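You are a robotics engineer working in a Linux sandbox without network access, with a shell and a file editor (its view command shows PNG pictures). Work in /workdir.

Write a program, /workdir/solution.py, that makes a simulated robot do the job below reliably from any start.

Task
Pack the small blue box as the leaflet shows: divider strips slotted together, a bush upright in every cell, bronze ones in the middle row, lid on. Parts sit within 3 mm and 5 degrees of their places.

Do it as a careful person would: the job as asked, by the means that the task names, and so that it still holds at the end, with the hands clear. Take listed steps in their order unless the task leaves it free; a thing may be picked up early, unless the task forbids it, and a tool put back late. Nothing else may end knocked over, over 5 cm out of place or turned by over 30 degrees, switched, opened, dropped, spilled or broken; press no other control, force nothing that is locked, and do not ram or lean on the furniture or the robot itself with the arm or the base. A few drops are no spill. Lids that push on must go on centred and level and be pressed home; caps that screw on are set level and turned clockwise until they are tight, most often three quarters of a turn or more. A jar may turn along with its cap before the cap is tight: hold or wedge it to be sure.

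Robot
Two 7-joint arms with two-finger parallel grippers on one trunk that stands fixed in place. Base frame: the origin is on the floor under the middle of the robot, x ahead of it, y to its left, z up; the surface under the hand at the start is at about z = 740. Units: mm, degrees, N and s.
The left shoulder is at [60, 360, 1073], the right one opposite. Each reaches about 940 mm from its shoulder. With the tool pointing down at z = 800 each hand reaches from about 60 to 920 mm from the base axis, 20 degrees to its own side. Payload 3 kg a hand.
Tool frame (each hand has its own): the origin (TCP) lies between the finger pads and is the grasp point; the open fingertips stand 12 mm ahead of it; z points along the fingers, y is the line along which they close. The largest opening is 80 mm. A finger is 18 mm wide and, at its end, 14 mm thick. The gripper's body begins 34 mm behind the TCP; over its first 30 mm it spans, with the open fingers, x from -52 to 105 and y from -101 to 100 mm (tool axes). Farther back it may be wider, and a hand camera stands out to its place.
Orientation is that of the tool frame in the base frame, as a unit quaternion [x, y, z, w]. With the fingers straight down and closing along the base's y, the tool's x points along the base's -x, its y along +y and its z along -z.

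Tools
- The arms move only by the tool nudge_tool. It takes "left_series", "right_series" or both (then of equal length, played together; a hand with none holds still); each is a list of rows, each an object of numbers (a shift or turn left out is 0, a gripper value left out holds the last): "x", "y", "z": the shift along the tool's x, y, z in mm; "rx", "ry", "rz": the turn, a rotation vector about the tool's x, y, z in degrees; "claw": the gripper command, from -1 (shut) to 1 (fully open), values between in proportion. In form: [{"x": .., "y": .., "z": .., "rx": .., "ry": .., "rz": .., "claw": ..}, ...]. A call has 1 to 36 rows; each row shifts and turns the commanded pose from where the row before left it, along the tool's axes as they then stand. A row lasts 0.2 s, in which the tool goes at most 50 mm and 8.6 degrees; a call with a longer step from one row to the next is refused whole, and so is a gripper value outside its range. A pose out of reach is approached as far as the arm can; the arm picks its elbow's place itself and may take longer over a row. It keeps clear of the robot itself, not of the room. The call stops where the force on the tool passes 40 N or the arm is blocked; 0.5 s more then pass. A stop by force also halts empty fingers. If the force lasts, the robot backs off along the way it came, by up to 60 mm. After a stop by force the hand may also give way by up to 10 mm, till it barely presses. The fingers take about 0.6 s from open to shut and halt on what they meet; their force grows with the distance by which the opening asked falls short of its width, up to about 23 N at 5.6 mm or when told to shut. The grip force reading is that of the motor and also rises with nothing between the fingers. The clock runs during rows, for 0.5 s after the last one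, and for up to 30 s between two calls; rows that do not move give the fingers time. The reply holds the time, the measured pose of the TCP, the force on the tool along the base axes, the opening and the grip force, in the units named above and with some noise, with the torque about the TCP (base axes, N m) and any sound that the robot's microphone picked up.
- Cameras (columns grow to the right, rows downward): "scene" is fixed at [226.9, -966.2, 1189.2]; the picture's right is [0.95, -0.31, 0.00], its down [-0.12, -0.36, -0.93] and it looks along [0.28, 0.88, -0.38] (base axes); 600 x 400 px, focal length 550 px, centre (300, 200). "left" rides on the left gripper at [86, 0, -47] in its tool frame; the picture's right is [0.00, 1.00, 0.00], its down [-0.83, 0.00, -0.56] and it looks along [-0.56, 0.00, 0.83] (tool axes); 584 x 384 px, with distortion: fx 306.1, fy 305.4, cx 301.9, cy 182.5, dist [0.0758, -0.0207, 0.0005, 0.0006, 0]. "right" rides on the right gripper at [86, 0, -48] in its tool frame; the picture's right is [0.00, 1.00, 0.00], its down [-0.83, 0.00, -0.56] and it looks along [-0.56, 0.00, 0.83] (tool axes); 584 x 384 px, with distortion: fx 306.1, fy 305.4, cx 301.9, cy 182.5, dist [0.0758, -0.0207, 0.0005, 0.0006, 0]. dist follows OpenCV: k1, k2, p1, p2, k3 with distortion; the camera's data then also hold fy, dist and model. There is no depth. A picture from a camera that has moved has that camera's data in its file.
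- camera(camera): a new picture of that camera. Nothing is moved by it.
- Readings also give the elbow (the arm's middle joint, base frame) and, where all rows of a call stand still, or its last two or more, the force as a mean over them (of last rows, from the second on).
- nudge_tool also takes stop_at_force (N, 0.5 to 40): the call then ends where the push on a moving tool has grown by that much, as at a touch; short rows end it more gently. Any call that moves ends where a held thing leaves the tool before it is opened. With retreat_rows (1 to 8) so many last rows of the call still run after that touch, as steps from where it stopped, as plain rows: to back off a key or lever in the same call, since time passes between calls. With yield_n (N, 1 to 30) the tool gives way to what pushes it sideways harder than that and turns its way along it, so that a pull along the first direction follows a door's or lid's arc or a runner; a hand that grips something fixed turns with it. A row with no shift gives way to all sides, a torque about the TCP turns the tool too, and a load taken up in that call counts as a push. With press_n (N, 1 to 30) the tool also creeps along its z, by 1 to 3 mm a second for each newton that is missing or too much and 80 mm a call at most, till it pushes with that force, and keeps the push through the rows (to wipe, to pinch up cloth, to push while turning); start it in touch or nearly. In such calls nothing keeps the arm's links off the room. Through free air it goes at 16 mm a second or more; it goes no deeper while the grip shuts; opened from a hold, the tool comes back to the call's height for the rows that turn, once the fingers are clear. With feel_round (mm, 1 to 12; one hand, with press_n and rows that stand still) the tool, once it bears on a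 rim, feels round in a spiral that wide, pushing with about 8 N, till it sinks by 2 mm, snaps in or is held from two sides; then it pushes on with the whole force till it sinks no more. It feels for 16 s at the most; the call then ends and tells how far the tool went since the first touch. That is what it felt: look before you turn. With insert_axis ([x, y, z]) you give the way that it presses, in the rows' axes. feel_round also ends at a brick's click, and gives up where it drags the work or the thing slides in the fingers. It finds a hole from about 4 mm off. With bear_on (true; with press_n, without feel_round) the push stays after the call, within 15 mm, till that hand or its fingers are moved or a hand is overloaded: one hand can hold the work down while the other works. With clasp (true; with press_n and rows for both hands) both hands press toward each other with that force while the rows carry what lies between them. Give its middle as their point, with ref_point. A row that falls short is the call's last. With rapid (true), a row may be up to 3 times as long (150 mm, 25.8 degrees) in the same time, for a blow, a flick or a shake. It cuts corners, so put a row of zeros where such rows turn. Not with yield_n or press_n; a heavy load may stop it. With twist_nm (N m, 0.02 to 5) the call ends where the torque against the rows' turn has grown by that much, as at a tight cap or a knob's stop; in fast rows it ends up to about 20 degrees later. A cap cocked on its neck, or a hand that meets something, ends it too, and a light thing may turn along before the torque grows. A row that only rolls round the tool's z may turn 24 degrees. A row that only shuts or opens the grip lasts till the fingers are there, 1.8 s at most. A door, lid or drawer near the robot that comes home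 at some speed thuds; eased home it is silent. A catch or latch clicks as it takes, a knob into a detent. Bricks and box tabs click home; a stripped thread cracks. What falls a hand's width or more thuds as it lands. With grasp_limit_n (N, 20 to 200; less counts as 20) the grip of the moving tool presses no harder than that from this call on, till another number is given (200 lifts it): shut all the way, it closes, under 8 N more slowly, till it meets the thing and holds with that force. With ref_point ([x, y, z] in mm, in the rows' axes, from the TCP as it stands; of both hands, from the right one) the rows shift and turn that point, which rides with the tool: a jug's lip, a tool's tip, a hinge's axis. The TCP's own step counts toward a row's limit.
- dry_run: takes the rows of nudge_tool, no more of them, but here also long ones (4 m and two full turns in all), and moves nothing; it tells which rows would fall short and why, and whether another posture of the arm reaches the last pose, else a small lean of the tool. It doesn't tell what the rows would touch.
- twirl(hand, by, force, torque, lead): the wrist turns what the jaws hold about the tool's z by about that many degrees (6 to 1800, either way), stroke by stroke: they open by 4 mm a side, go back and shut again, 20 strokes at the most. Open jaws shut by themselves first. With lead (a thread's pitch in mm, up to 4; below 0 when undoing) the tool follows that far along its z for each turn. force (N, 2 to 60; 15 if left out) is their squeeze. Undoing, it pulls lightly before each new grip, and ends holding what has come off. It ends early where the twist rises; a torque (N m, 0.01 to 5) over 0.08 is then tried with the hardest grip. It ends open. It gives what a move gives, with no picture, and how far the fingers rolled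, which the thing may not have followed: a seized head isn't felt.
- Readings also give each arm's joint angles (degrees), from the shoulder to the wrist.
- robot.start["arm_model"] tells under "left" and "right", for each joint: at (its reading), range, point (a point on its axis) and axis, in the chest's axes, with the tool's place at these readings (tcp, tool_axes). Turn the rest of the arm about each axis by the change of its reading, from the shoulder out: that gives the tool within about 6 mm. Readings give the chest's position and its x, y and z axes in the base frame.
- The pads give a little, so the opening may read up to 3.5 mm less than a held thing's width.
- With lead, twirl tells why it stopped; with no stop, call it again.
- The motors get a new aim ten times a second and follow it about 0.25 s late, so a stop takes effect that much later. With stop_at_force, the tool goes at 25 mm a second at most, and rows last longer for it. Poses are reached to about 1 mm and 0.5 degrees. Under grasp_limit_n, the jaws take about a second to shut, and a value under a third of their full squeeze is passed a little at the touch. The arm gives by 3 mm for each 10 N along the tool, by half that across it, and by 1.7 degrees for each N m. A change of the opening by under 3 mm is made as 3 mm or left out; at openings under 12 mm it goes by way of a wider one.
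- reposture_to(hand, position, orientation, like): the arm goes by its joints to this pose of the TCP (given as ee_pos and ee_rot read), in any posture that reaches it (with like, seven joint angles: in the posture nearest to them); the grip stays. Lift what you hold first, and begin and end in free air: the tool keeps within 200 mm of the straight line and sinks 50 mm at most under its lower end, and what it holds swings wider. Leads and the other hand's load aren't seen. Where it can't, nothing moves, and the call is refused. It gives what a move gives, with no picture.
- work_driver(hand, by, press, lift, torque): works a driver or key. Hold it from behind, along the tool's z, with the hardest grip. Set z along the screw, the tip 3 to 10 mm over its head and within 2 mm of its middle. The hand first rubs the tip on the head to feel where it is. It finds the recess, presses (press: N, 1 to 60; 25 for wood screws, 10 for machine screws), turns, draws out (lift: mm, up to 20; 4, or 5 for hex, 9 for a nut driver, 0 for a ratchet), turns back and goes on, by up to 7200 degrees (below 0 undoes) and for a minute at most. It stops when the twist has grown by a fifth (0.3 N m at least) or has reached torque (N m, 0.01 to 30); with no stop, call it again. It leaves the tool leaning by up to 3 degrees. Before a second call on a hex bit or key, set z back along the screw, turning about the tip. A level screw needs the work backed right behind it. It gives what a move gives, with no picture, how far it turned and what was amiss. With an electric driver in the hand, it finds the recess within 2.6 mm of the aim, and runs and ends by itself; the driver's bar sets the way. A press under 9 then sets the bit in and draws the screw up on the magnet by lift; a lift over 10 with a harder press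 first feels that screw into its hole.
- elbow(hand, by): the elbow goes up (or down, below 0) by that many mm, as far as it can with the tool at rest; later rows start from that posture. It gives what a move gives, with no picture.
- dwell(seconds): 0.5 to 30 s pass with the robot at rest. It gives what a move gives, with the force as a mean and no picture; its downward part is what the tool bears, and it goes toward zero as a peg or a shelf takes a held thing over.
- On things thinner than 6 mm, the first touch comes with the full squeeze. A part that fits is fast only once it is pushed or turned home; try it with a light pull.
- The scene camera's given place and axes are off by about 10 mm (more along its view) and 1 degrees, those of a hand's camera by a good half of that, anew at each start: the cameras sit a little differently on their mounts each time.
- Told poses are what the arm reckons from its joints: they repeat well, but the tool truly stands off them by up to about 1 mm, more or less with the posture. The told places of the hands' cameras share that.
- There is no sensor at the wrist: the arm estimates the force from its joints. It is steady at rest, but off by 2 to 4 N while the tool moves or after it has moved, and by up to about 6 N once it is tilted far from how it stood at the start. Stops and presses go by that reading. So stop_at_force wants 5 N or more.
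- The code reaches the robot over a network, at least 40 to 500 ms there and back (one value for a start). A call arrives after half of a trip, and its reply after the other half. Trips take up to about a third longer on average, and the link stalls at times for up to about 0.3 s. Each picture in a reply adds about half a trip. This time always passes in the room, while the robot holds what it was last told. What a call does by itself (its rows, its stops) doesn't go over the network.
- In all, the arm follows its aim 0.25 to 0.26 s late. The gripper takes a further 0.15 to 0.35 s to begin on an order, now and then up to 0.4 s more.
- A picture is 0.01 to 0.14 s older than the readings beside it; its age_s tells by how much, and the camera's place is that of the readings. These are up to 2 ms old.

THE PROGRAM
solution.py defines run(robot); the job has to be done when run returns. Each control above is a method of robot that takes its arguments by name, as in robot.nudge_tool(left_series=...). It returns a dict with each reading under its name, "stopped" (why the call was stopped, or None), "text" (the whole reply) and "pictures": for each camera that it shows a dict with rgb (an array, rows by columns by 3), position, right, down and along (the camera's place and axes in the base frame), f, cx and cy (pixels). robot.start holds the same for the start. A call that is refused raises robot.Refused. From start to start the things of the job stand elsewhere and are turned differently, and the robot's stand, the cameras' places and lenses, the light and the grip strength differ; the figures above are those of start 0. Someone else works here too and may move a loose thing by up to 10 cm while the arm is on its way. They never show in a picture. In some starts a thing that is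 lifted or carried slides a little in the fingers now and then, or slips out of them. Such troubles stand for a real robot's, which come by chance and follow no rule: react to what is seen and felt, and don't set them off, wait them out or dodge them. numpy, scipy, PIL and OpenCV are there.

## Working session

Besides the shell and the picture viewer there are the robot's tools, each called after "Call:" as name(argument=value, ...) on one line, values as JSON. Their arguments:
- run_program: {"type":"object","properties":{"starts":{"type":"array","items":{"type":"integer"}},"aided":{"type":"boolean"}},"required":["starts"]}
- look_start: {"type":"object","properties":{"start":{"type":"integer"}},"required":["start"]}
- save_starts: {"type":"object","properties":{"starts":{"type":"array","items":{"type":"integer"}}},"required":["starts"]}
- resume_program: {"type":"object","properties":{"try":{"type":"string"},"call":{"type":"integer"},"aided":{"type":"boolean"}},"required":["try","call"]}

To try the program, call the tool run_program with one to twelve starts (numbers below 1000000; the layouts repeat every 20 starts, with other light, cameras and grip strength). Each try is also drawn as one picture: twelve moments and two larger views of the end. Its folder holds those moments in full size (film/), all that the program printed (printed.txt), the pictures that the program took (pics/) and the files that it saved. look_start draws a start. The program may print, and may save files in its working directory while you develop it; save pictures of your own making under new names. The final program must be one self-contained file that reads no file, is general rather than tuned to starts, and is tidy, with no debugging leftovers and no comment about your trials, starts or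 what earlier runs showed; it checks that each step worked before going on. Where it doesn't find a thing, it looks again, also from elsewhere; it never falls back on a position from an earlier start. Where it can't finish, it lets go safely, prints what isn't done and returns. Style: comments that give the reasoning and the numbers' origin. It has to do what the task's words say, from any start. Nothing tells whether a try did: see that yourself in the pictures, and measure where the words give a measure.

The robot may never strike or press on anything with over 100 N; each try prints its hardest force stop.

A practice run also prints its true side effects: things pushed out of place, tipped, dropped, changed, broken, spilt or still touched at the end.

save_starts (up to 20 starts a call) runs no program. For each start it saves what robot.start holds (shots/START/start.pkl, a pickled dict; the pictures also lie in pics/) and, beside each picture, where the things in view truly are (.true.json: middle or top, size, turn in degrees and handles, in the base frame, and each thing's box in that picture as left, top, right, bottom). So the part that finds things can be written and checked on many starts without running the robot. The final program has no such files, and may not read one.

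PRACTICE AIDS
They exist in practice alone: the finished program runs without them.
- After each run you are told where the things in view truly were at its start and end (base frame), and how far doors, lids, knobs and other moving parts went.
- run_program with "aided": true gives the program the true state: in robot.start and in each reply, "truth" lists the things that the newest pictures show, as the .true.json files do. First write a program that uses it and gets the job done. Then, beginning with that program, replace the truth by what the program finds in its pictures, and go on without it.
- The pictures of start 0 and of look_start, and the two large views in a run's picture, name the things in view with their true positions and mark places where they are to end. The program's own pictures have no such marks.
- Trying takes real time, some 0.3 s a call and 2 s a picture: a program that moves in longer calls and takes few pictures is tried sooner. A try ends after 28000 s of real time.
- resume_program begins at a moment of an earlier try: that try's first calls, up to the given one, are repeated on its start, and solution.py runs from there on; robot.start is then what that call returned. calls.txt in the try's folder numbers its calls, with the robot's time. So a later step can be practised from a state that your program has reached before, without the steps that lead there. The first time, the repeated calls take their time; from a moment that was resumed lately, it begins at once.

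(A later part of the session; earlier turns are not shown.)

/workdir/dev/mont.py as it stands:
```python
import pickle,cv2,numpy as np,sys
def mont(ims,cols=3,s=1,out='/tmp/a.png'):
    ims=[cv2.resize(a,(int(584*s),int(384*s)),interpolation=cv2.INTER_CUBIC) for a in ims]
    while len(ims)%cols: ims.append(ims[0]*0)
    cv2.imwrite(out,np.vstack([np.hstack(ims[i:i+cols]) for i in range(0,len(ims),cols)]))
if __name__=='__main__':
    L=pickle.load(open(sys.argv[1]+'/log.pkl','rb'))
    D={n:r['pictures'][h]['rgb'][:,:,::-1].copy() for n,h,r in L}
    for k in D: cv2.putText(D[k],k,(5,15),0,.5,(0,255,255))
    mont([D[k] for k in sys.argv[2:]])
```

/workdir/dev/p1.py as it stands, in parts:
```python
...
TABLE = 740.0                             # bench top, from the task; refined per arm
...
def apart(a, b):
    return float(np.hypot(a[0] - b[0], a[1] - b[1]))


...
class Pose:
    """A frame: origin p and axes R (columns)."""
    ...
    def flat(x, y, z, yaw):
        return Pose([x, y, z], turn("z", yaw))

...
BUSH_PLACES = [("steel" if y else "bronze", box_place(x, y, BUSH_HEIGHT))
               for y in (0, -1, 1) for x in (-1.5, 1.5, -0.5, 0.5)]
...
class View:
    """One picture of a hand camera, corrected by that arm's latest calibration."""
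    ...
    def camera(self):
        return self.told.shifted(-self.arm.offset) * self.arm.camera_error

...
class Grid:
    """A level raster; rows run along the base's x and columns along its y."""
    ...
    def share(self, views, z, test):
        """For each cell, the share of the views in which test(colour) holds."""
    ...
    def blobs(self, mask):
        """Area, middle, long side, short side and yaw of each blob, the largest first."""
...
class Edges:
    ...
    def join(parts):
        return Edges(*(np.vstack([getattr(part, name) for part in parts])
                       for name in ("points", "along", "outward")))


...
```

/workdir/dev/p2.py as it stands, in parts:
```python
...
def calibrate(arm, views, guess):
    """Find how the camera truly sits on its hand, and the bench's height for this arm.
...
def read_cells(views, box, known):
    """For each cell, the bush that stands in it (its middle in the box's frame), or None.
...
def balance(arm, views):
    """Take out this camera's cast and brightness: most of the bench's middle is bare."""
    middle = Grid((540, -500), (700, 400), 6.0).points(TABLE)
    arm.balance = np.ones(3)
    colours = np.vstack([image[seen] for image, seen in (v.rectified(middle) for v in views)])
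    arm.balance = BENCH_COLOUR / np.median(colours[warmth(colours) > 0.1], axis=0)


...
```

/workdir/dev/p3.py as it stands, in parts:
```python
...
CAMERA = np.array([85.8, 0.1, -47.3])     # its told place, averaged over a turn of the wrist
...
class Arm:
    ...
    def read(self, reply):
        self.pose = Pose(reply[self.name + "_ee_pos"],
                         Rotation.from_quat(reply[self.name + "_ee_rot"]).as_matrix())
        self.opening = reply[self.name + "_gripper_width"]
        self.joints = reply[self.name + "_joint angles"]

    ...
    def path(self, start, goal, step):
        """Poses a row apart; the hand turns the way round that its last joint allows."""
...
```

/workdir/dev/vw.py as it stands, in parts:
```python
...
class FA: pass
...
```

View /tmp/a.png

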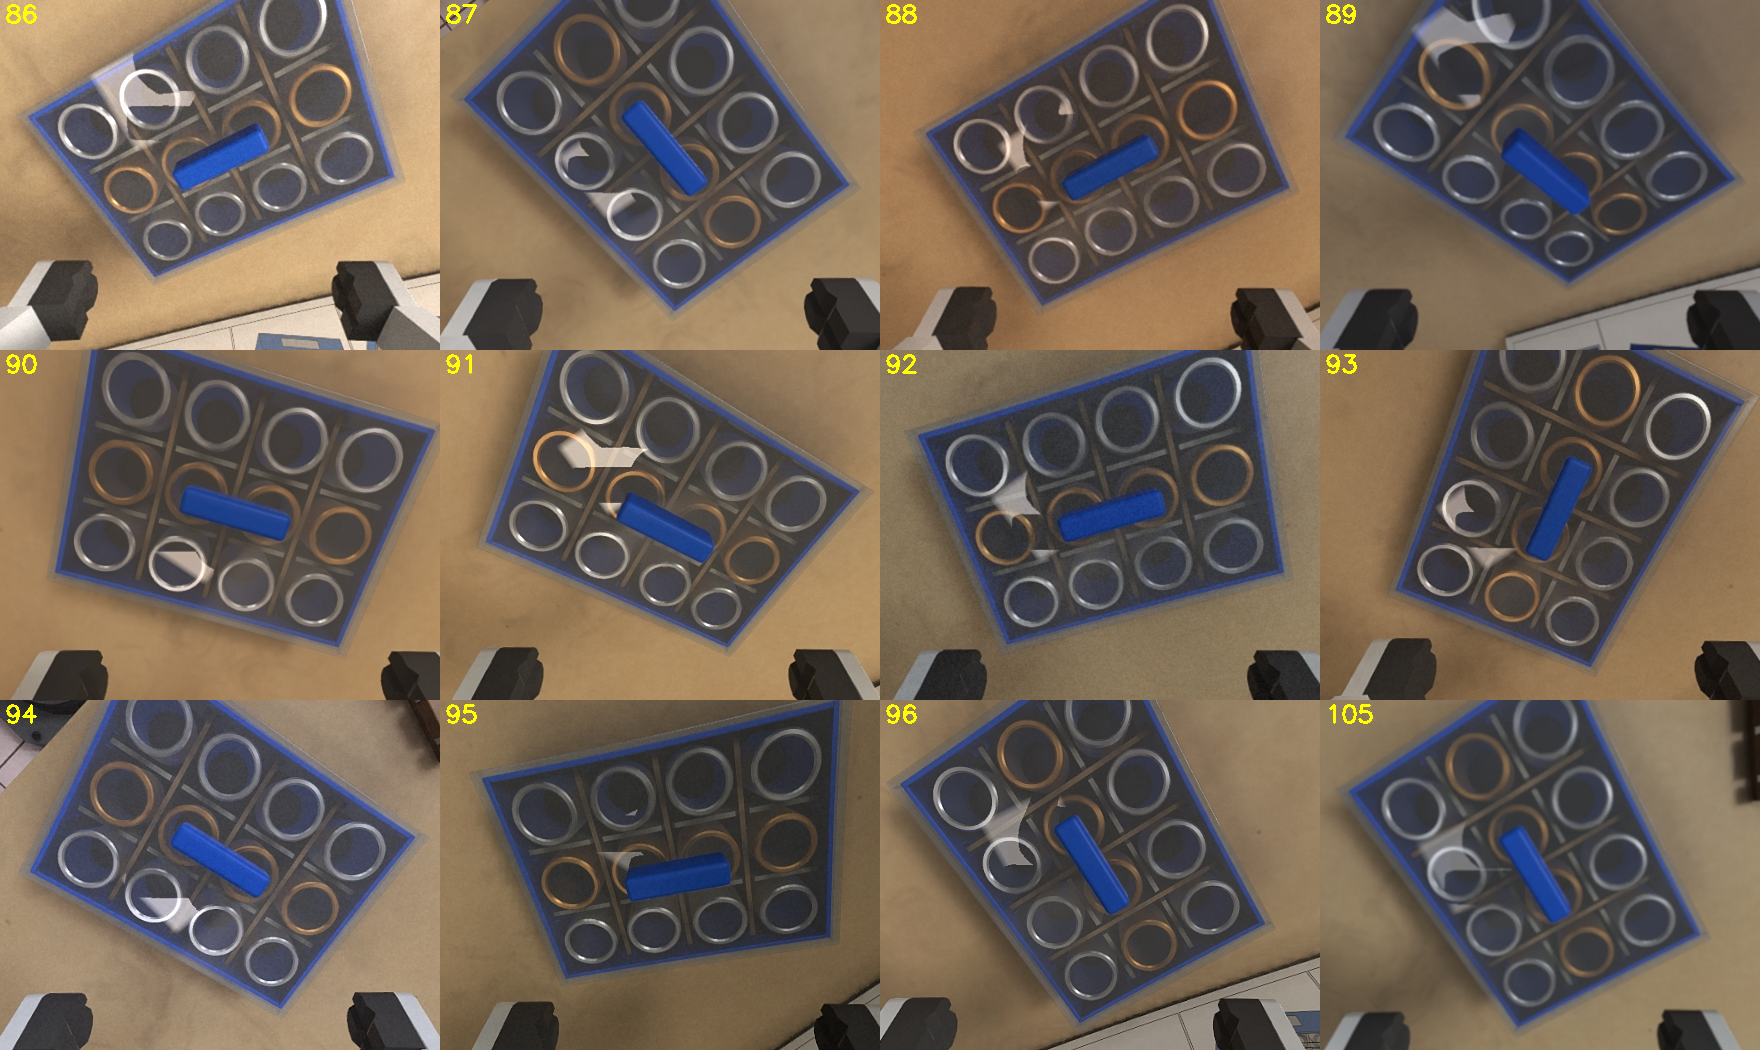

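```bash
cd /workdir; cat > dev/err.py <<'E'
import numpy as np,sys
for line in sys.stdin:
    if not line.strip(): continue
    n,rest=line.split(':'); v=np.array(rest.replace('|',' ').split(),float)
    c,yaw,P=v[:2],np.radians(v[2]),v[3:].reshape(-1,2)
    R=np.array([[np.cos(yaw),-np.sin(yaw)],[np.sin(yaw),np.cos(yaw)]]); L=(P-c)@R
    S=np.array([[0,22],[0,-22],[0,0],[44,0],[-44,0]]); B=np.array([[x*44,y*44] for x in(-1.5,-.5,.5,1.5) for y in(-1,0,1)])
    es=[np.linalg.norm(S-p,axis=1).min() for p in L[:5]]; eb=[np.linalg.norm(B-p,axis=1).min() for p in L[5:]]
    print(n,'strips max %.1f'%max(es),'bushes max %.1f'%max(eb),'bronze |y| max %.1f'%np.abs(L[9:13,1]).max())
E
python dev/err.py <<'E'
86: 696 -8 93 | 718 -7 675 -9 697 -8 699 -52 695 36 | 741 -28 739 16 651 12 650 56 699 -74 699 -31 694 58 695 14 654 -33 655 -76
87: 530 -17 6 | 532 -39 528 5 530 -17 487 -22 574 -12 | 504 25 556 -57 547 29 512 -62 508 -19 595 -9 464 -24 553 -14 601 -53 469 -67
88: 530 1 -94 | 553 0 509 3 530 1 528 -43 534 45 | 488 27 579 64 569 -68 481 -61 526 -66 532 23 536 66 529 -22 576 20 492 70
89: 685 -55 17 | 691 -76 679 -34 685 -55 643 -68 727 -43 | 677 -105 693 -7 634 -117 721 -91 706 -48 748 -34 665 -61 622 -74 651 -19 760 -78
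90: 481 -49 -161 | 488 -70 473 -29 481 -49 439 -64 522 -35 | 404 -30 557 -68 432 -112 445 -15 543 -27 502 -42 460 -56 419 -71 517 -85 488 -1
91: 638 -79 29 | 649 -98 628 -60 639 -79 600 -100 677 -58 | 681 -105 674 -9 640 -128 603 -149 620 -89 696 -47 581 -110 658 -67 559 -73 597 -52
92: 534 -16 72 | 555 -23 513 -10 534 -16 521 -58 548 25 | 596 32 486 -24 512 60 557 -93 527 -37 542 5 514 -80 555 46 498 18 472 -67
93: 537 -41 -59 | 556 -29 518 -52 537 -41 560 -78 515 -2 | 489 -43 512 -83 542 38 563 1 549 -59 527 -22 504 16 572 -97 608 -75 466 -6
94: 574 45 -164 | 580 25 568 66 574 45 532 33 616 58 | 626 106 498 69 566 -3 524 -16 638 64 511 26 595 50 553 38 609 10 583 94
95: 689 -16 45 | 705 -31 673 0 689 -16 658 -47 720 15 | 705 61 737 -32 704 -62 767 -1 735 30 674 -31 705 -2 643 -63 643 -1 673 30
96: 634 20 -174 | 637 -2 632 42 635 20 591 15 678 26 | 618 -26 705 -16 573 -31 694 72 568 13 656 23 701 27 613 17 651 66 607 61
105: 648 50 8 | 651 28 645 72 648 50 604 44 691 56 | 719 15 633 3 676 8 708 102 626 47 582 42 714 58 670 53 577 85 621 90
E
cp solution.py dev/final_024.py
```

```text
86 strips max 1.3 bushes max 2.1 bronze |y| max 1.8
87 strips max 0.9 bushes max 1.5 bronze |y| max 1.2
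88 strips max 1.2 bushes max 1.6 bronze |y| max 1.5
89 strips max 0.9 bushes max 2.1 bronze |y| max 1.7
90 strips max 1.2 bushes max 1.8 bronze |y| max 0.6
91 strips max 1.0 bushes max 3.0 bronze |y| max 0.8
92 strips max 0.9 bushes max 1.8 bronze |y| max 1.1
93 strips max 1.4 bushes max 2.1 bronze |y| max 1.2
94 strips max 1.1 bushes max 2.1 bronze |y| max 1.0
95 strips max 0.7 bushes max 1.6 bronze |y| max 1.4
96 strips max 1.4 bushes max 1.7 bronze |y| max 0.8
105 strips max 0.6 bushes max 1.5 bronze |y| max 1.3
```

```bash
cd /workdir; ls runs/024_start91/pics | head -8; cat runs/024_start91/pics/$(ls runs/024_start91/pics | grep right.json | sed -n 5p); sed -n 1,8p runs/024_start91/calls.txt | cut -c1-250; ls runs/024_start91/pics | grep png | wc -l; grep -c camera runs/024_start91/calls.txt
```

```text
000_left.json
000_left.png
000_right.json
000_right.png
000_scene.json
000_scene.png
002_left.json
002_left.png
{"position": [629.4, -399.4, 1099.7], "right": [0.0004, 1.0, 0.0005], "down": [0.9448, -0.0006, 0.3278], "along": [0.3278, 0.0003, -0.9448], "f": 306.1, "cx": 301.9, "cy": 182.5, "fy": 305.4, "dist": [0.0758, -0.0207, 0.0005, 0.0006, 0], "model": "radial", "age_s": 0.11}1 2.1 s nudge_tool
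2 2.4 s camera
3 4.3 s nudge_tool
4 4.6 s camera
5 6.4 s nudge_tool
6 6.7 s camera
7 9.2 s nudge_tool
8 9.5 s camera
111
108
```

```bash
cd /workdir; cat > dev/meas.py <<'E'
exec(open('dev/vw.py').read())
import glob
def load(d,h):
    a=FA(); a.name=h; a.opening=80; a.camera_error=Pose(np.zeros(3),np.eye(3)); a.table=TABLE; a.offset=np.zeros(3); a.balance=np.ones(3)
    a.mount=Pose(CAMERA,np.array([[0,1,0],[-.83,0,-.558],[-.558,0,.83]]).T); o=[]
    for p in sorted(glob.glob(f'{d}/pics/*_{h}.png'),key=lambda p:int(os.path.basename(p).split('_')[0]))[1:]:
        j=json.load(open(p[:-3]+'json')); j['rgb']=cv2.imread(p)[:,:,::-1]; o.append(View(j,a))
    return a,o
for d in sorted(glob.glob(f'runs/{sys.argv[1]}*'),key=lambda d:int(d.split('start')[1])):
    a,R=load(d,'right'); balance(a,R[:6]); l,L=load(d,'left'); balance(l,L[:6])
    last=R[-4:]; c=np.median([v.camera.p+200*v.camera.R@np.array([0,-.09,1]) for v in last],0)
    g=Grid(c-200,c+200,2.); blue=g.share(last,TABLE+35,is_blue)
    m=cv2.morphologyEx((blue>.3).astype(np.uint8),cv2.MORPH_CLOSE,np.ones((31,31))); _,mid,_,_,yaw=g.blobs(m)[0]
    box=calibrate(a,last,Pose.flat(*mid,TABLE,yaw))
    if box is None: print(d,'no fit'); continue
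    cells=read_cells(last,box,[True]*12)
    print(d[5:],box.p,'%.1f'%box.yaw,' '.join('%s%.1f'%(b.kind[0],apart(b.middle,p.p)) if b else '-' for b,(_,p) in zip(cells,BUSH_PLACES)))
E
python dev/meas.py 024_
```

```text
024_start86 [695.9   -7.81 740.1 ] 92.9 b0.4 b0.3 b1.3 b0.7 s1.3 s0.5 s0.4 s0.8 s0.1 s0.6 s0.8 s0.2
runs/024_start87 no fit
024_start88 [531.06   1.11 740.02] 84.9 b0.8 b1.4 b1.2 b0.5 s1.0 s0.7 s1.3 s0.4 s1.1 s1.0 s0.5 s0.8
runs/024_start89 no fit
runs/024_start90 no fit
runs/024_start91 no fit
024_start92 [534.13 -16.05 739.87] 72.1 b0.8 b0.8 b0.5 b1.6 s1.0 s1.1 s1.2 s0.3 s0.4 s0.6 s1.2 s0.3
024_start93 [536.5  -40.23 740.06] 120.5 b0.6 b0.4 b0.5 b0.7 s0.7 s0.3 s0.4 s0.8 s0.4 s0.8 s1.5 s1.2
runs/024_start94 no fit
024_start95 [689.29 -15.45 740.23] 45.1 b0.6 b0.8 b0.9 b1.4 s0.7 s0.6 s0.7 s0.9 s1.1 s1.1 s1.2 s0.8
runs/024_start96 no fit
runs/024_start105 no fit
```

```bash
cd /workdir; python - <<'E'
s=open('dev/meas.py').read()
a=s.index("    last=R[-4:]"); b=s.index("    if box is None")
s=s[:a]+"""    last=R[-4:]; t=T[d.split('start')[1]]
    box=calibrate(a,last,Pose.flat(t[0],t[1],TABLE,t[2]))
"""+s[b:]
s=s.replace("for d in sorted(","T={l.split(':')[0]:np.array(l.split(':')[1].split()[:3],float) for l in sys.stdin if l.strip()}\nfor d in sorted(",1)
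open('dev/meas.py','w').write(s)
E
python dev/meas.py 024_ <<'E'
86: 696 -8 93
87: 530 -17 6
88: 530 1 -94
89: 685 -55 17
90: 481 -49 -161
91: 638 -79 29
92: 534 -16 72
93: 537 -41 -59
94: 574 45 -164
95: 689 -16 45
96: 634 20 -174
105: 648 50 8
E
```

```text
024_start86 [695.9   -7.81 740.1 ] 92.9 b0.4 b0.3 b1.3 b0.7 s1.3 s0.5 s0.4 s0.8 s0.1 s0.6 s0.8 s0.2
024_start87 [531.26 -16.86 740.18] 6.3 b0.8 b0.6 b0.4 b1.4 s0.6 s0.6 s1.0 s0.9 s0.4 s0.7 s1.0 s0.2
024_start88 [531.06   1.11 740.02] -95.1 b1.4 b0.8 b0.5 b1.2 s1.0 s1.1 s0.8 s0.5 s0.7 s1.0 s0.4 s1.3
024_start89 [685.8  -56.17 740.49] 16.9 b0.3 b1.6 b1.8 b0.6 s0.9 s0.6 s1.2 s2.2 s1.9 s1.0 s0.7 s1.0
024_start90 [480.25 -49.46 740.24] -160.0 b0.2 b0.5 b0.5 b0.5 s1.1 s0.2 s1.1 s0.3 s1.0 s0.9 s1.1 s0.4
024_start91 [638.21 -77.96 740.07] 29.1 b1.0 b0.9 b1.1 b1.3 s0.6 s0.4 s0.7 s2.1 s0.4 s1.0 s0.8 s1.4
024_start92 [534.13 -16.05 739.87] 72.1 b0.8 b0.8 b0.5 b1.6 s1.0 s1.1 s1.2 s0.3 s0.4 s0.6 s1.2 s0.3
024_start93 [536.5  -40.23 740.06] -59.5 b0.4 b0.6 b0.7 b0.5 s0.8 s0.4 s1.2 s1.5 s0.3 s0.7 s0.8 s0.4
024_start94 [573.88  45.75 740.31] -163.7 b0.4 b1.0 b1.5 b0.9 s1.7 s0.4 s0.4 s0.7 s0.9 s1.3 s1.9 s0.8
024_start95 [689.29 -15.45 740.23] 45.1 b0.6 b0.8 b0.9 b1.4 s0.7 s0.6 s0.7 s0.9 s1.1 s1.1 s1.2 s0.8
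024_start96 [633.61  20.85 740.16] -173.6 b1.2 b0.5 b0.2 b0.2 s1.1 s0.7 s0.4 s1.0 s0.6 s0.3 s0.6 s0.1
024_start105 [647.11  50.32 740.02] 7.5 b0.6 b0.7 b0.4 b0.4 s1.3 s0.4 s1.4 s0.9 s0.9 s1.0 s1.1 s1.3
```

Call:
run_program(starts=[97,98,99,100,101,102,103,104,106,109,111,115])

```text
start 97: the program ran to its end; ended at 779 s after 409 calls; force stops 0; side effects: none; picture: runs/025_start97/film.png
truly, at the start (base frame, mm): small transit box middle [630.0, 50.0, 763.0], turned 48.0 degrees; long divider strip middle [497.0, 331.0, 762.0], turned -68.0 degrees; long divider strip middle [525.0, 342.0, 762.0], turned -68.0 degrees; short divider strip middle [414.0, 296.0, 762.0], turned -68.0 degrees; short divider strip middle [442.0, 308.0, 762.0], turned -68.0 degrees; short divider strip middle [470.0, 319.0, 762.0], turned -68.0 degrees; steel bush middle [418.0, -223.0, 760.0], turned -62.0 degrees; steel bush middle [535.0, -448.0, 760.0], turned -69.0 degrees; steel bush middle [628.0, -213.0, 760.0], turned -110.0 degrees; steel bush middle [383.0, -50.0, 760.0], turned -4.0 degrees; bronze bush middle [502.0, -265.0, 760.0], turned -25.0 degrees; bronze bush middle [464.0, -131.0, 760.0], turned 152.0 degrees; bronze bush middle [423.0, -318.0, 760.0], turned 2.0 degrees; bronze bush middle [586.0, -303.0, 760.0], turned -17.0 degrees; steel bush middle [476.0, -325.0, 760.0], turned -175.0 degrees; steel bush middle [632.0, -379.0, 760.0], turned -129.0 degrees
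truly, at the end (base frame, mm): small transit box middle [631.0, 49.0, 763.0], turned 49.0 degrees; long divider strip middle [647.0, 35.0, 760.0], turned -131.0 degrees; long divider strip middle [614.0, 64.0, 760.0], turned -131.0 degrees; short divider strip middle [630.0, 49.0, 760.0], turned -41.0 degrees; short divider strip middle [602.0, 16.0, 760.0], turned -41.0 degrees; short divider strip middle [659.0, 82.0, 760.0], turned -41.0 degrees; steel bush middle [678.0, 37.0, 764.0], turned -41.0 degrees; steel bush middle [612.0, 94.0, 764.0], turned -19.0 degrees; steel bush middle [706.0, 69.0, 764.0], turned -17.0 degrees; steel bush middle [649.0, 3.0, 764.0], turned -15.0 degrees; bronze bush middle [674.0, 100.0, 764.0], turned 86.0 degrees; bronze bush middle [587.0, 0.0, 764.0], turned -24.0 degrees; bronze bush middle [645.0, 66.0, 764.0], turned 5.0 degrees; bronze bush middle [616.0, 34.0, 764.0], turned 16.0 degrees; steel bush middle [640.0, 128.0, 764.0], turned 131.0 degrees; steel bush middle [583.0, 62.0, 764.0], turned 92.0 degrees
Setback: a part slipped out of the right hand
Setback: a part slipped out of the right hand
The box is packed.

start 98: the program ran to its end; ended at 649 s after 360 calls; force stops 0; side effects: none; picture: runs/025_start98/film.png
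truly, at the start (base frame, mm): small transit box middle [707.0, -13.0, 763.0], turned -58.0 degrees; long divider strip middle [616.0, 212.0, 762.0], turned -82.0 degrees; long divider strip middle [646.0, 216.0, 762.0], turned -82.0 degrees; short divider strip middle [527.0, 200.0, 762.0], turned -82.0 degrees; short divider strip middle [557.0, 204.0, 762.0], turned -82.0 degrees; short divider strip middle [587.0, 208.0, 762.0], turned -82.0 degrees; steel bush middle [608.0, -422.0, 760.0], turned 173.0 degrees; steel bush middle [774.0, -299.0, 760.0], turned -147.0 degrees; steel bush middle [544.0, 23.0, 760.0], turned -122.0 degrees; steel bush middle [681.0, -426.0, 760.0], turned 7.0 degrees; bronze bush middle [637.0, -216.0, 760.0], turned -75.0 degrees; bronze bush middle [561.0, -47.0, 760.0], turned 26.0 degrees; bronze bush middle [804.0, -192.0, 760.0], turned 54.0 degrees; bronze bush middle [671.0, -312.0, 760.0], turned 114.0 degrees; steel bush middle [500.0, -177.0, 760.0], turned 38.0 degrees; steel bush middle [563.0, -262.0, 760.0], turned 165.0 degrees
truly, at the end (base frame, mm): small transit box middle [700.0, -1.0, 763.0], turned -57.0 degrees; long divider strip middle [718.0, 11.0, 760.0], turned -57.0 degrees; long divider strip middle [682.0, -13.0, 760.0], turned -57.0 degrees; short divider strip middle [700.0, -1.0, 760.0], turned -147.0 degrees; short divider strip middle [724.0, -38.0, 760.0], turned -147.0 degrees; short divider strip middle [677.0, 36.0, 760.0], turned -147.0 degrees; steel bush middle [675.0, -43.0, 764.0], turned -141.0 degrees; steel bush middle [724.0, 41.0, 764.0], turned -40.0 degrees; steel bush middle [773.0, -32.0, 764.0], turned 132.0 degrees; steel bush middle [628.0, 30.0, 764.0], turned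 127.0 degrees; bronze bush middle [712.0, -19.0, 764.0], turned -55.0 degrees; bronze bush middle [737.0, -57.0, 764.0], turned -98.0 degrees; bronze bush middle [664.0, 56.0, 764.0], turned 164.0 degrees; bronze bush middle [688.0, 18.0, 764.0], turned 133.0 degrees; steel bush middle [702.0, 79.0, 764.0], turned 130.0 degrees; steel bush middle [750.0, 4.0, 764.0], turned 6.0 degrees
The box is packed.

start 99: the program ran to its end; ended at 986 s after 507 calls; force stops 0; side effects: none; picture: runs/025_start99/film.png
truly, at the start (base frame, mm): small transit box middle [646.0, 98.0, 763.0], turned 76.0 degrees; long divider strip middle [481.0, 250.0, 762.0], turned -88.0 degrees; long divider strip middle [511.0, 251.0, 762.0], turned -88.0 degrees; short divider strip middle [391.0, 246.0, 762.0], turned -88.0 degrees; short divider strip middle [421.0, 248.0, 762.0], turned -88.0 degrees; short divider strip middle [451.0, 249.0, 762.0], turned -88.0 degrees; steel bush middle [666.0, -58.0, 760.0], turned -92.0 degrees; steel bush middle [473.0, -270.0, 760.0], turned -64.0 degrees; steel bush middle [542.0, -412.0, 760.0], turned 52.0 degrees; steel bush middle [551.0, -137.0, 760.0], turned 112.0 degrees; bronze bush middle [593.0, -232.0, 760.0], turned 55.0 degrees; bronze bush middle [624.0, -406.0, 760.0], turned 167.0 degrees; bronze bush middle [387.0, -262.0, 760.0], turned 140.0 degrees; bronze bush middle [739.0, -305.0, 760.0], turned -15.0 degrees; steel bush middle [518.0, -21.0, 760.0], turned -67.0 degrees; steel bush middle [426.0, -95.0, 760.0], turned -157.0 degrees
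truly, at the end (base frame, mm): small transit box middle [620.0, 81.0, 763.0], turned 76.0 degrees; long divider strip middle [642.0, 76.0, 760.0], turned -104.0 degrees; long divider strip middle [599.0, 87.0, 760.0], turned -104.0 degrees; short divider strip middle [620.0, 82.0, 760.0], turned -14.0 degrees; short divider strip middle [610.0, 38.0, 760.0], turned -14.0 degrees; short divider strip middle [631.0, 124.0, 760.0], turned -14.0 degrees; steel bush middle [678.0, 134.0, 764.0], turned 179.0 degrees; steel bush middle [572.0, 70.0, 764.0], turned -31.0 degrees; steel bush middle [583.0, 113.0, 764.0], turned 99.0 degrees; steel bush middle [658.0, 49.0, 764.0], turned 61.0 degrees; bronze bush middle [603.0, 18.0, 764.0], turned -101.0 degrees; bronze bush middle [625.0, 103.0, 764.0], turned -148.0 degrees; bronze bush middle [615.0, 60.0, 764.0], turned 169.0 degrees; bronze bush middle [635.0, 146.0, 764.0], turned 110.0 degrees; steel bush middle [648.0, 7.0, 764.0], turned -154.0 degrees; steel bush middle [561.0, 28.0, 764.0], turned -153.0 degrees
Setback: a part slipped out of the right hand
Setback: the right arm was stopped on its way
The box is packed.

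start 100: the program ran to its end; ended at 518 s after 317 calls; force stops 0; side effects: none; picture: runs/025_start100/film.png
truly, at the start (base frame, mm): small transit box middle [541.0, 18.0, 763.0], turned -89.0 degrees; long divider strip middle [440.0, 223.0, 762.0], turned -67.0 degrees; long divider strip middle [467.0, 235.0, 762.0], turned -67.0 degrees; short divider strip middle [357.0, 189.0, 762.0], turned -67.0 degrees; short divider strip middle [384.0, 200.0, 762.0], turned -67.0 degrees; short divider strip middle [412.0, 212.0, 762.0], turned -67.0 degrees; steel bush middle [526.0, -200.0, 760.0], turned -59.0 degrees; steel bush middle [417.0, -381.0, 760.0], turned 4.0 degrees; steel bush middle [413.0, -194.0, 760.0], turned -78.0 degrees; steel bush middle [366.0, -302.0, 760.0], turned 67.0 degrees; bronze bush middle [648.0, -426.0, 760.0], turned -71.0 degrees; bronze bush middle [646.0, -488.0, 760.0], turned 110.0 degrees; bronze bush middle [504.0, -449.0, 760.0], turned 62.0 degrees; bronze bush middle [612.0, -186.0, 760.0], turned -92.0 degrees; steel bush middle [687.0, -236.0, 760.0], turned 94.0 degrees; steel bush middle [684.0, -170.0, 760.0], turned 7.0 degrees
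truly, at the end (base frame, mm): small transit box middle [542.0, 16.0, 763.0], turned -89.0 degrees; long divider strip middle [564.0, 16.0, 760.0], turned -89.0 degrees; long divider strip middle [520.0, 16.0, 760.0], turned -89.0 degrees; short divider strip middle [542.0, 16.0, 760.0], turned 1.0 degrees; short divider strip middle [543.0, -28.0, 760.0], turned 1.0 degrees; short divider strip middle [541.0, 60.0, 760.0], turned 1.0 degrees; steel bush middle [587.0, -5.0, 764.0], turned 136.0 degrees; steel bush middle [497.0, 36.0, 764.0], turned -131.0 degrees; steel bush middle [499.0, -51.0, 764.0], turned 32.0 degrees; steel bush middle [498.0, -7.0, 764.0], turned 96.0 degrees; bronze bush middle [541.0, 83.0, 764.0], turned -25.0 degrees; bronze bush middle [541.0, 39.0, 764.0], turned 155.0 degrees; bronze bush middle [543.0, -6.0, 764.0], turned 107.0 degrees; bronze bush middle [544.0, -51.0, 764.0], turned -136.0 degrees; steel bush middle [496.0, 81.0, 764.0], turned -53.0 degrees; steel bush middle [585.0, 38.0, 764.0], turned 51.0 degrees
The box is packed.

start 101: the program ran to its end; ended at 535 s after 315 calls; force stops 0; side effects: none; picture: runs/025_start101/film.png
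truly, at the start (base frame, mm): small transit box middle [507.0, -63.0, 763.0], turned 24.0 degrees; long divider strip middle [545.0, 249.0, 762.0], turned -87.0 degrees; long divider strip middle [575.0, 251.0, 762.0], turned -87.0 degrees; short divider strip middle [455.0, 244.0, 762.0], turned -87.0 degrees; short divider strip middle [485.0, 246.0, 762.0], turned -87.0 degrees; short divider strip middle [515.0, 247.0, 762.0], turned -87.0 degrees; steel bush middle [505.0, -412.0, 760.0], turned 83.0 degrees; steel bush middle [546.0, -265.0, 760.0], turned -11.0 degrees; steel bush middle [485.0, -349.0, 760.0], turned 126.0 degrees; steel bush middle [642.0, -267.0, 760.0], turned 131.0 degrees; bronze bush middle [627.0, -466.0, 760.0], turned 44.0 degrees; bronze bush middle [719.0, -349.0, 760.0], turned -97.0 degrees; bronze bush middle [704.0, -23.0, 760.0], turned -63.0 degrees; bronze bush middle [663.0, -359.0, 760.0], turned -8.0 degrees; steel bush middle [487.0, -508.0, 760.0], turned 17.0 degrees; steel bush middle [741.0, -289.0, 760.0], turned -63.0 degrees
truly, at the end (base frame, mm): small transit box middle [509.0, -64.0, 763.0], turned 24.0 degrees; long divider strip middle [518.0, -84.0, 760.0], turned -156.0 degrees; long divider strip middle [500.0, -44.0, 760.0], turned -155.0 degrees; short divider strip middle [509.0, -64.0, 760.0], turned -65.0 degrees; short divider strip middle [469.0, -83.0, 760.0], turned -66.0 degrees; short divider strip middle [549.0, -46.0, 760.0], turned -65.0 degrees; steel bush middle [472.0, -33.0, 764.0], turned -61.0 degrees; steel bush middle [588.0, -77.0, 764.0], turned 107.0 degrees; steel bush middle [431.0, -53.0, 764.0], turned 65.0 degrees; steel bush middle [548.0, -95.0, 764.0], turned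 -113.0 degrees; bronze bush middle [529.0, -55.0, 764.0], turned 81.0 degrees; bronze bush middle [489.0, -74.0, 764.0], turned -70.0 degrees; bronze bush middle [449.0, -91.0, 764.0], turned 95.0 degrees; bronze bush middle [569.0, -37.0, 764.0], turned 27.0 degrees; steel bush middle [511.0, -15.0, 764.0], turned -18.0 degrees; steel bush middle [551.0, 2.0, 764.0], turned -111.0 degrees
The box is packed.

start 102: the program ran to its end; ended at 700 s after 368 calls; force stops 0; side effects: none; picture: runs/025_start102/film.png
truly, at the start (base frame, mm): small transit box middle [667.0, -37.0, 763.0], turned -94.0 degrees; long divider strip middle [649.0, 221.0, 762.0], turned -101.0 degrees; long divider strip middle [679.0, 216.0, 762.0], turned -101.0 degrees; short divider strip middle [561.0, 238.0, 762.0], turned -101.0 degrees; short divider strip middle [590.0, 233.0, 762.0], turned -101.0 degrees; short divider strip middle [620.0, 227.0, 762.0], turned -101.0 degrees; steel bush middle [602.0, -326.0, 760.0], turned -8.0 degrees; steel bush middle [525.0, -198.0, 760.0], turned -45.0 degrees; steel bush middle [500.0, -474.0, 760.0], turned -133.0 degrees; steel bush middle [829.0, -349.0, 760.0], turned -20.0 degrees; bronze bush middle [596.0, -464.0, 760.0], turned -49.0 degrees; bronze bush middle [703.0, -313.0, 760.0], turned -134.0 degrees; bronze bush middle [614.0, -227.0, 760.0], turned -170.0 degrees; bronze bush middle [755.0, -181.0, 760.0], turned 122.0 degrees; steel bush middle [537.0, -105.0, 760.0], turned 160.0 degrees; steel bush middle [644.0, -394.0, 760.0], turned 79.0 degrees
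truly, at the end (base frame, mm): small transit box middle [667.0, -37.0, 763.0], turned -94.0 degrees; long divider strip middle [688.0, -38.0, 760.0], turned -94.0 degrees; long divider strip middle [645.0, -35.0, 760.0], turned -94.0 degrees; short divider strip middle [667.0, -37.0, 760.0], turned 176.0 degrees; short divider strip middle [663.0, -81.0, 760.0], turned 176.0 degrees; short divider strip middle [670.0, 7.0, 760.0], turned 176.0 degrees; steel bush middle [712.0, -18.0, 764.0], turned 126.0 degrees; steel bush middle [709.0, -63.0, 764.0], turned 52.0 degrees; steel bush middle [622.0, -56.0, 764.0], turned 175.0 degrees; steel bush middle [618.0, -100.0, 764.0], turned 129.0 degrees; bronze bush middle [668.0, -14.0, 764.0], turned -4.0 degrees; bronze bush middle [666.0, -59.0, 764.0], turned -107.0 degrees; bronze bush middle [670.0, 29.0, 764.0], turned -69.0 degrees; bronze bush middle [662.0, -103.0, 764.0], turned -2.0 degrees; steel bush middle [706.0, -105.0, 764.0], turned 67.0 degrees; steel bush middle [628.0, 32.0, 764.0], turned 13.0 degrees
Setback: the fingers missed the bush
The box is packed.

start 103: the program ran to its end; ended at 709 s after 421 calls; force stops 0; side effects: none; picture: runs/025_start103/film.png
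truly, at the start (base frame, mm): small transit box middle [790.0, -103.0, 763.0], turned -86.0 degrees; long divider strip middle [624.0, 178.0, 762.0], turned -88.0 degrees; long divider strip middle [654.0, 179.0, 762.0], turned -88.0 degrees; short divider strip middle [534.0, 175.0, 762.0], turned -88.0 degrees; short divider strip middle [564.0, 176.0, 762.0], turned -88.0 degrees; short divider strip middle [594.0, 177.0, 762.0], turned -88.0 degrees; steel bush middle [666.0, -105.0, 760.0], turned 161.0 degrees; steel bush middle [538.0, -571.0, 760.0], turned 12.0 degrees; steel bush middle [566.0, -12.0, 760.0], turned 49.0 degrees; steel bush middle [842.0, -420.0, 760.0], turned 34.0 degrees; bronze bush middle [690.0, -266.0, 760.0], turned 139.0 degrees; bronze bush middle [700.0, -411.0, 760.0], turned 2.0 degrees; bronze bush middle [543.0, -262.0, 760.0], turned -139.0 degrees; bronze bush middle [616.0, -201.0, 760.0], turned 174.0 degrees; steel bush middle [538.0, -343.0, 760.0], turned -179.0 degrees; steel bush middle [759.0, -520.0, 760.0], turned -57.0 degrees
truly, at the end (base frame, mm): small transit box middle [688.0, -43.0, 763.0], turned -86.0 degrees; long divider strip middle [710.0, -42.0, 760.0], turned -86.0 degrees; long divider strip middle [666.0, -45.0, 760.0], turned -86.0 degrees; short divider strip middle [688.0, -44.0, 760.0], turned -176.0 degrees; short divider strip middle [691.0, -87.0, 760.0], turned -176.0 degrees; short divider strip middle [685.0, 0.0, 760.0], turned -176.0 degrees; steel bush middle [733.0, -62.0, 764.0], turned -31.0 degrees; steel bush middle [643.0, -24.0, 764.0], turned 60.0 degrees; steel bush middle [737.0, -106.0, 764.0], turned 37.0 degrees; steel bush middle [639.0, 19.0, 764.0], turned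 161.0 degrees; bronze bush middle [683.0, 23.0, 764.0], turned 159.0 degrees; bronze bush middle [687.0, -22.0, 764.0], turned 47.0 degrees; bronze bush middle [690.0, -65.0, 764.0], turned -119.0 degrees; bronze bush middle [693.0, -109.0, 764.0], turned 72.0 degrees; steel bush middle [729.0, -17.0, 764.0], turned -71.0 degrees; steel bush middle [646.0, -69.0, 764.0], turned -5.0 degrees
Setback: a part slipped out of the right hand
The box is packed.

start 104: the program ran to its end; ended at 573 s after 360 calls; force stops 0; side effects: none; picture: runs/025_start104/film.png
truly, at the start (base frame, mm): small transit box middle [699.0, -56.0, 763.0], turned -83.0 degrees; long divider strip middle [573.0, 172.0, 762.0], turned -86.0 degrees; long divider strip middle [603.0, 174.0, 762.0], turned -86.0 degrees; short divider strip middle [483.0, 165.0, 762.0], turned -86.0 degrees; short divider strip middle [513.0, 167.0, 762.0], turned -86.0 degrees; short divider strip middle [543.0, 170.0, 762.0], turned -86.0 degrees; steel bush middle [578.0, -49.0, 760.0], turned -81.0 degrees; steel bush middle [679.0, -207.0, 760.0], turned 119.0 degrees; steel bush middle [519.0, 8.0, 760.0], turned -6.0 degrees; steel bush middle [766.0, -232.0, 760.0], turned 14.0 degrees; bronze bush middle [747.0, -292.0, 760.0], turned -178.0 degrees; bronze bush middle [669.0, -398.0, 760.0], turned 64.0 degrees; bronze bush middle [846.0, -422.0, 760.0], turned -124.0 degrees; bronze bush middle [512.0, -156.0, 760.0], turned 116.0 degrees; steel bush middle [543.0, -390.0, 760.0], turned 88.0 degrees; steel bush middle [692.0, -483.0, 760.0], turned 39.0 degrees
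truly, at the end (base frame, mm): small transit box middle [693.0, -46.0, 763.0], turned -83.0 degrees; long divider strip middle [716.0, -43.0, 760.0], turned -83.0 degrees; long divider strip middle [672.0, -49.0, 760.0], turned -83.0 degrees; short divider strip middle [694.0, -47.0, 760.0], turned -172.0 degrees; short divider strip middle [699.0, -90.0, 760.0], turned -173.0 degrees; short divider strip middle [688.0, -3.0, 760.0], turned -173.0 degrees; steel bush middle [746.0, -106.0, 764.0], turned -176.0 degrees; steel bush middle [740.0, -61.0, 764.0], turned 51.0 degrees; steel bush middle [734.0, -20.0, 764.0], turned -105.0 degrees; steel bush middle [659.0, -116.0, 764.0], turned -8.0 degrees; bronze bush middle [686.0, 19.0, 764.0], turned -153.0 degrees; bronze bush middle [696.0, -68.0, 764.0], turned 101.0 degrees; bronze bush middle [691.0, -24.0, 764.0], turned -56.0 degrees; bronze bush middle [702.0, -111.0, 764.0], turned 60.0 degrees; steel bush middle [642.0, 13.0, 764.0], turned -160.0 degrees; steel bush middle [652.0, -74.0, 764.0], turned -13.0 degrees
The box is packed.

start 106: the program ran to its end; ended at 685 s after 406 calls; force stops 0; side effects: none; picture: runs/025_start106/film.png
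truly, at the start (base frame, mm): small transit box middle [705.0, -2.0, 763.0], turned 92.0 degrees; long divider strip middle [606.0, 226.0, 762.0], turned -71.0 degrees; long divider strip middle [635.0, 236.0, 762.0], turned -71.0 degrees; short divider strip middle [521.0, 197.0, 762.0], turned -71.0 degrees; short divider strip middle [549.0, 207.0, 762.0], turned -71.0 degrees; short divider strip middle [578.0, 216.0, 762.0], turned -71.0 degrees; steel bush middle [595.0, -223.0, 760.0], turned 156.0 degrees; steel bush middle [712.0, -316.0, 760.0], turned 24.0 degrees; steel bush middle [759.0, -535.0, 760.0], turned -141.0 degrees; steel bush middle [539.0, -387.0, 760.0], turned -36.0 degrees; bronze bush middle [771.0, -386.0, 760.0], turned -41.0 degrees; bronze bush middle [852.0, -401.0, 760.0], turned 124.0 degrees; bronze bush middle [647.0, -399.0, 760.0], turned -83.0 degrees; bronze bush middle [509.0, -474.0, 760.0], turned 159.0 degrees; steel bush middle [658.0, -518.0, 760.0], turned 93.0 degrees; steel bush middle [574.0, -300.0, 760.0], turned 42.0 degrees
truly, at the end (base frame, mm): small transit box middle [695.0, -9.0, 763.0], turned 93.0 degrees; long divider strip middle [717.0, -7.0, 760.0], turned -87.0 degrees; long divider strip middle [674.0, -10.0, 760.0], turned -87.0 degrees; short divider strip middle [696.0, -8.0, 760.0], turned 3.0 degrees; short divider strip middle [697.0, -52.0, 760.0], turned 3.0 degrees; short divider strip middle [693.0, 35.0, 760.0], turned 3.0 degrees; steel bush middle [741.0, -28.0, 764.0], turned -179.0 degrees; steel bush middle [739.0, 15.0, 764.0], turned 135.0 degrees; steel bush middle [650.0, 10.0, 764.0], turned 0.0 degrees; steel bush middle [647.0, 55.0, 764.0], turned 89.0 degrees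; bronze bush middle [697.0, -74.0, 764.0], turned -132.0 degrees; bronze bush middle [698.0, -31.0, 764.0], turned -173.0 degrees; bronze bush middle [692.0, 57.0, 764.0], turned -47.0 degrees; bronze bush middle [695.0, 13.0, 764.0], turned -153.0 degrees; steel bush middle [651.0, -33.0, 764.0], turned 52.0 degrees; steel bush middle [656.0, -76.0, 764.0], turned -34.0 degrees
Setback: a part slipped out of the right hand
The box is packed.

start 109: the program ran to its end; ended at 748 s after 411 calls; force stops 0; side effects: none; picture: runs/025_start109/film.png
truly, at the start (base frame, mm): small transit box middle [727.0, -131.0, 763.0], turned 16.0 degrees; long divider strip middle [607.0, 206.0, 762.0], turned -105.0 degrees; long divider strip middle [636.0, 198.0, 762.0], turned -105.0 degrees; short divider strip middle [520.0, 229.0, 762.0], turned -105.0 degrees; short divider strip middle [549.0, 221.0, 762.0], turned -105.0 degrees; short divider strip middle [578.0, 213.0, 762.0], turned -105.0 degrees; steel bush middle [601.0, -308.0, 760.0], turned 154.0 degrees; steel bush middle [778.0, -540.0, 760.0], turned -58.0 degrees; steel bush middle [695.0, 14.0, 760.0], turned 18.0 degrees; steel bush middle [818.0, -348.0, 760.0], turned 97.0 degrees; bronze bush middle [846.0, -554.0, 760.0], turned 79.0 degrees; bronze bush middle [779.0, -408.0, 760.0], turned 25.0 degrees; bronze bush middle [578.0, -479.0, 760.0], turned 22.0 degrees; bronze bush middle [573.0, -105.0, 760.0], turned 171.0 degrees; steel bush middle [640.0, -546.0, 760.0], turned -130.0 degrees; steel bush middle [570.0, -205.0, 760.0], turned -7.0 degrees
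truly, at the end (base frame, mm): small transit box middle [684.0, -54.0, 763.0], turned 17.0 degrees; long divider strip middle [690.0, -75.0, 760.0], turned 17.0 degrees; long divider strip middle [677.0, -33.0, 760.0], turned -163.0 degrees; short divider strip middle [684.0, -54.0, 760.0], turned -73.0 degrees; short divider strip middle [642.0, -67.0, 760.0], turned -73.0 degrees; short divider strip middle [726.0, -41.0, 760.0], turned -73.0 degrees; steel bush middle [675.0, -102.0, 764.0], turned 168.0 degrees; steel bush middle [692.0, -5.0, 764.0], turned -17.0 degrees; steel bush middle [760.0, -77.0, 764.0], turned -73.0 degrees; steel bush middle [717.0, -91.0, 764.0], turned 111.0 degrees; bronze bush middle [704.0, -47.0, 764.0], turned 104.0 degrees; bronze bush middle [747.0, -34.0, 764.0], turned 59.0 degrees; bronze bush middle [662.0, -61.0, 764.0], turned 54.0 degrees; bronze bush middle [620.0, -73.0, 764.0], turned 130.0 degrees; steel bush middle [650.0, -18.0, 764.0], turned -77.0 degrees; steel bush middle [634.0, -115.0, 764.0], turned -6.0 degrees
The box is packed.

start 111: the program ran to its end; ended at 709 s after 371 calls; force stops 0; side effects: none; picture: runs/025_start111/film.png
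truly, at the start (base frame, mm): small transit box middle [637.0, -77.0, 763.0], turned 29.0 degrees; long divider strip middle [589.0, 207.0, 762.0], turned -83.0 degrees; long divider strip middle [619.0, 211.0, 762.0], turned -83.0 degrees; short divider strip middle [500.0, 196.0, 762.0], turned -83.0 degrees; short divider strip middle [530.0, 200.0, 762.0], turned -83.0 degrees; short divider strip middle [560.0, 203.0, 762.0], turned -83.0 degrees; steel bush middle [656.0, -320.0, 760.0], turned 158.0 degrees; steel bush middle [709.0, -493.0, 760.0], turned -89.0 degrees; steel bush middle [533.0, -268.0, 760.0], turned -66.0 degrees; steel bush middle [825.0, -111.0, 760.0], turned 81.0 degrees; bronze bush middle [552.0, -369.0, 760.0], turned 7.0 degrees; bronze bush middle [710.0, -236.0, 760.0], turned -110.0 degrees; bronze bush middle [638.0, -244.0, 760.0], turned 137.0 degrees; bronze bush middle [615.0, -410.0, 760.0], turned 126.0 degrees; steel bush middle [851.0, -331.0, 760.0], turned -129.0 degrees; steel bush middle [826.0, -476.0, 760.0], turned 56.0 degrees
truly, at the end (base frame, mm): small transit box middle [638.0, -79.0, 763.0], turned 29.0 degrees; long divider strip middle [649.0, -97.0, 760.0], turned -151.0 degrees; long divider strip middle [627.0, -59.0, 760.0], turned -151.0 degrees; short divider strip middle [638.0, -79.0, 760.0], turned -61.0 degrees; short divider strip middle [600.0, -100.0, 760.0], turned -61.0 degrees; short divider strip middle [676.0, -57.0, 760.0], turned -61.0 degrees; steel bush middle [678.0, -107.0, 764.0], turned 166.0 degrees; steel bush middle [675.0, -9.0, 764.0], turned -137.0 degrees; steel bush middle [642.0, -128.0, 764.0], turned 28.0 degrees; steel bush middle [601.0, -149.0, 764.0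], turned -37.0 degrees; bronze bush middle [619.0, -89.0, 764.0], turned 32.0 degrees; bronze bush middle [581.0, -110.0, 764.0], turned 52.0 degrees; bronze bush middle [696.0, -46.0, 764.0], turned -114.0 degrees; bronze bush middle [657.0, -67.0, 764.0], turned 156.0 degrees; steel bush middle [559.0, -74.0, 764.0], turned 22.0 degrees; steel bush middle [597.0, -51.0, 764.0], turned 101.0 degrees
Setback: the fingers missed the bush
The box is packed.

start 115: the program ran to its end; ended at 1049 s after 594 calls; force stops 0; side effects: none; picture: runs/025_start115/film.png
truly, at the start (base frame, mm): small transit box middle [731.0, -4.0, 763.0], turned 45.0 degrees; long divider strip middle [593.0, 252.0, 762.0], turned -110.0 degrees; long divider strip middle [621.0, 242.0, 762.0], turned -110.0 degrees; short divider strip middle [508.0, 283.0, 762.0], turned -110.0 degrees; short divider strip middle [536.0, 272.0, 762.0], turned -110.0 degrees; short divider strip middle [565.0, 262.0, 762.0], turned -110.0 degrees; steel bush middle [748.0, -346.0, 760.0], turned -107.0 degrees; steel bush middle [817.0, -173.0, 760.0], turned 102.0 degrees; steel bush middle [560.0, -152.0, 760.0], turned -146.0 degrees; steel bush middle [746.0, -161.0, 760.0], turned 126.0 degrees; bronze bush middle [694.0, -233.0, 760.0], turned -12.0 degrees; bronze bush middle [634.0, -348.0, 760.0], turned -142.0 degrees; bronze bush middle [539.0, -469.0, 760.0], turned 78.0 degrees; bronze bush middle [569.0, 72.0, 760.0], turned 152.0 degrees; steel bush middle [514.0, -314.0, 760.0], turned 74.0 degrees; steel bush middle [630.0, -445.0, 760.0], turned -55.0 degrees
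truly, at the end (base frame, mm): small transit box middle [690.0, -18.0, 763.0], turned 45.0 degrees; long divider strip middle [707.0, -33.0, 760.0], turned -135.0 degrees; long divider strip middle [675.0, -2.0, 760.0], turned -135.0 degrees; short divider strip middle [691.0, -18.0, 760.0], turned -45.0 degrees; short divider strip middle [660.0, -49.0, 760.0], turned -45.0 degrees; short divider strip middle [721.0, 14.0, 760.0], turned -45.0 degrees; steel bush middle [706.0, 60.0, 764.0], turned -168.0 degrees; steel bush middle [738.0, -33.0, 764.0], turned -46.0 degrees; steel bush middle [768.0, -1.0, 764.0], turned -53.0 degrees; steel bush middle [675.0, -96.0, 764.0], turned 49.0 degrees; bronze bush middle [737.0, 29.0, 764.0], turned 90.0 degrees; bronze bush middle [676.0, -34.0, 764.0], turned -112.0 degrees; bronze bush middle [708.0, -3.0, 764.0], turned 125.0 degrees; bronze bush middle [645.0, -65.0, 764.0], turned -54.0 degrees; steel bush middle [645.0, -3.0, 764.0], turned 103.0 degrees; steel bush middle [674.0, 28.0, 764.0], turned -108.0 degrees
Setback: a part slipped out of the right hand
Setback: a part slipped out of the right hand
Setback: a part slipped out of the right hand
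Setback: a part slipped out of the right hand
The box is packed.
```

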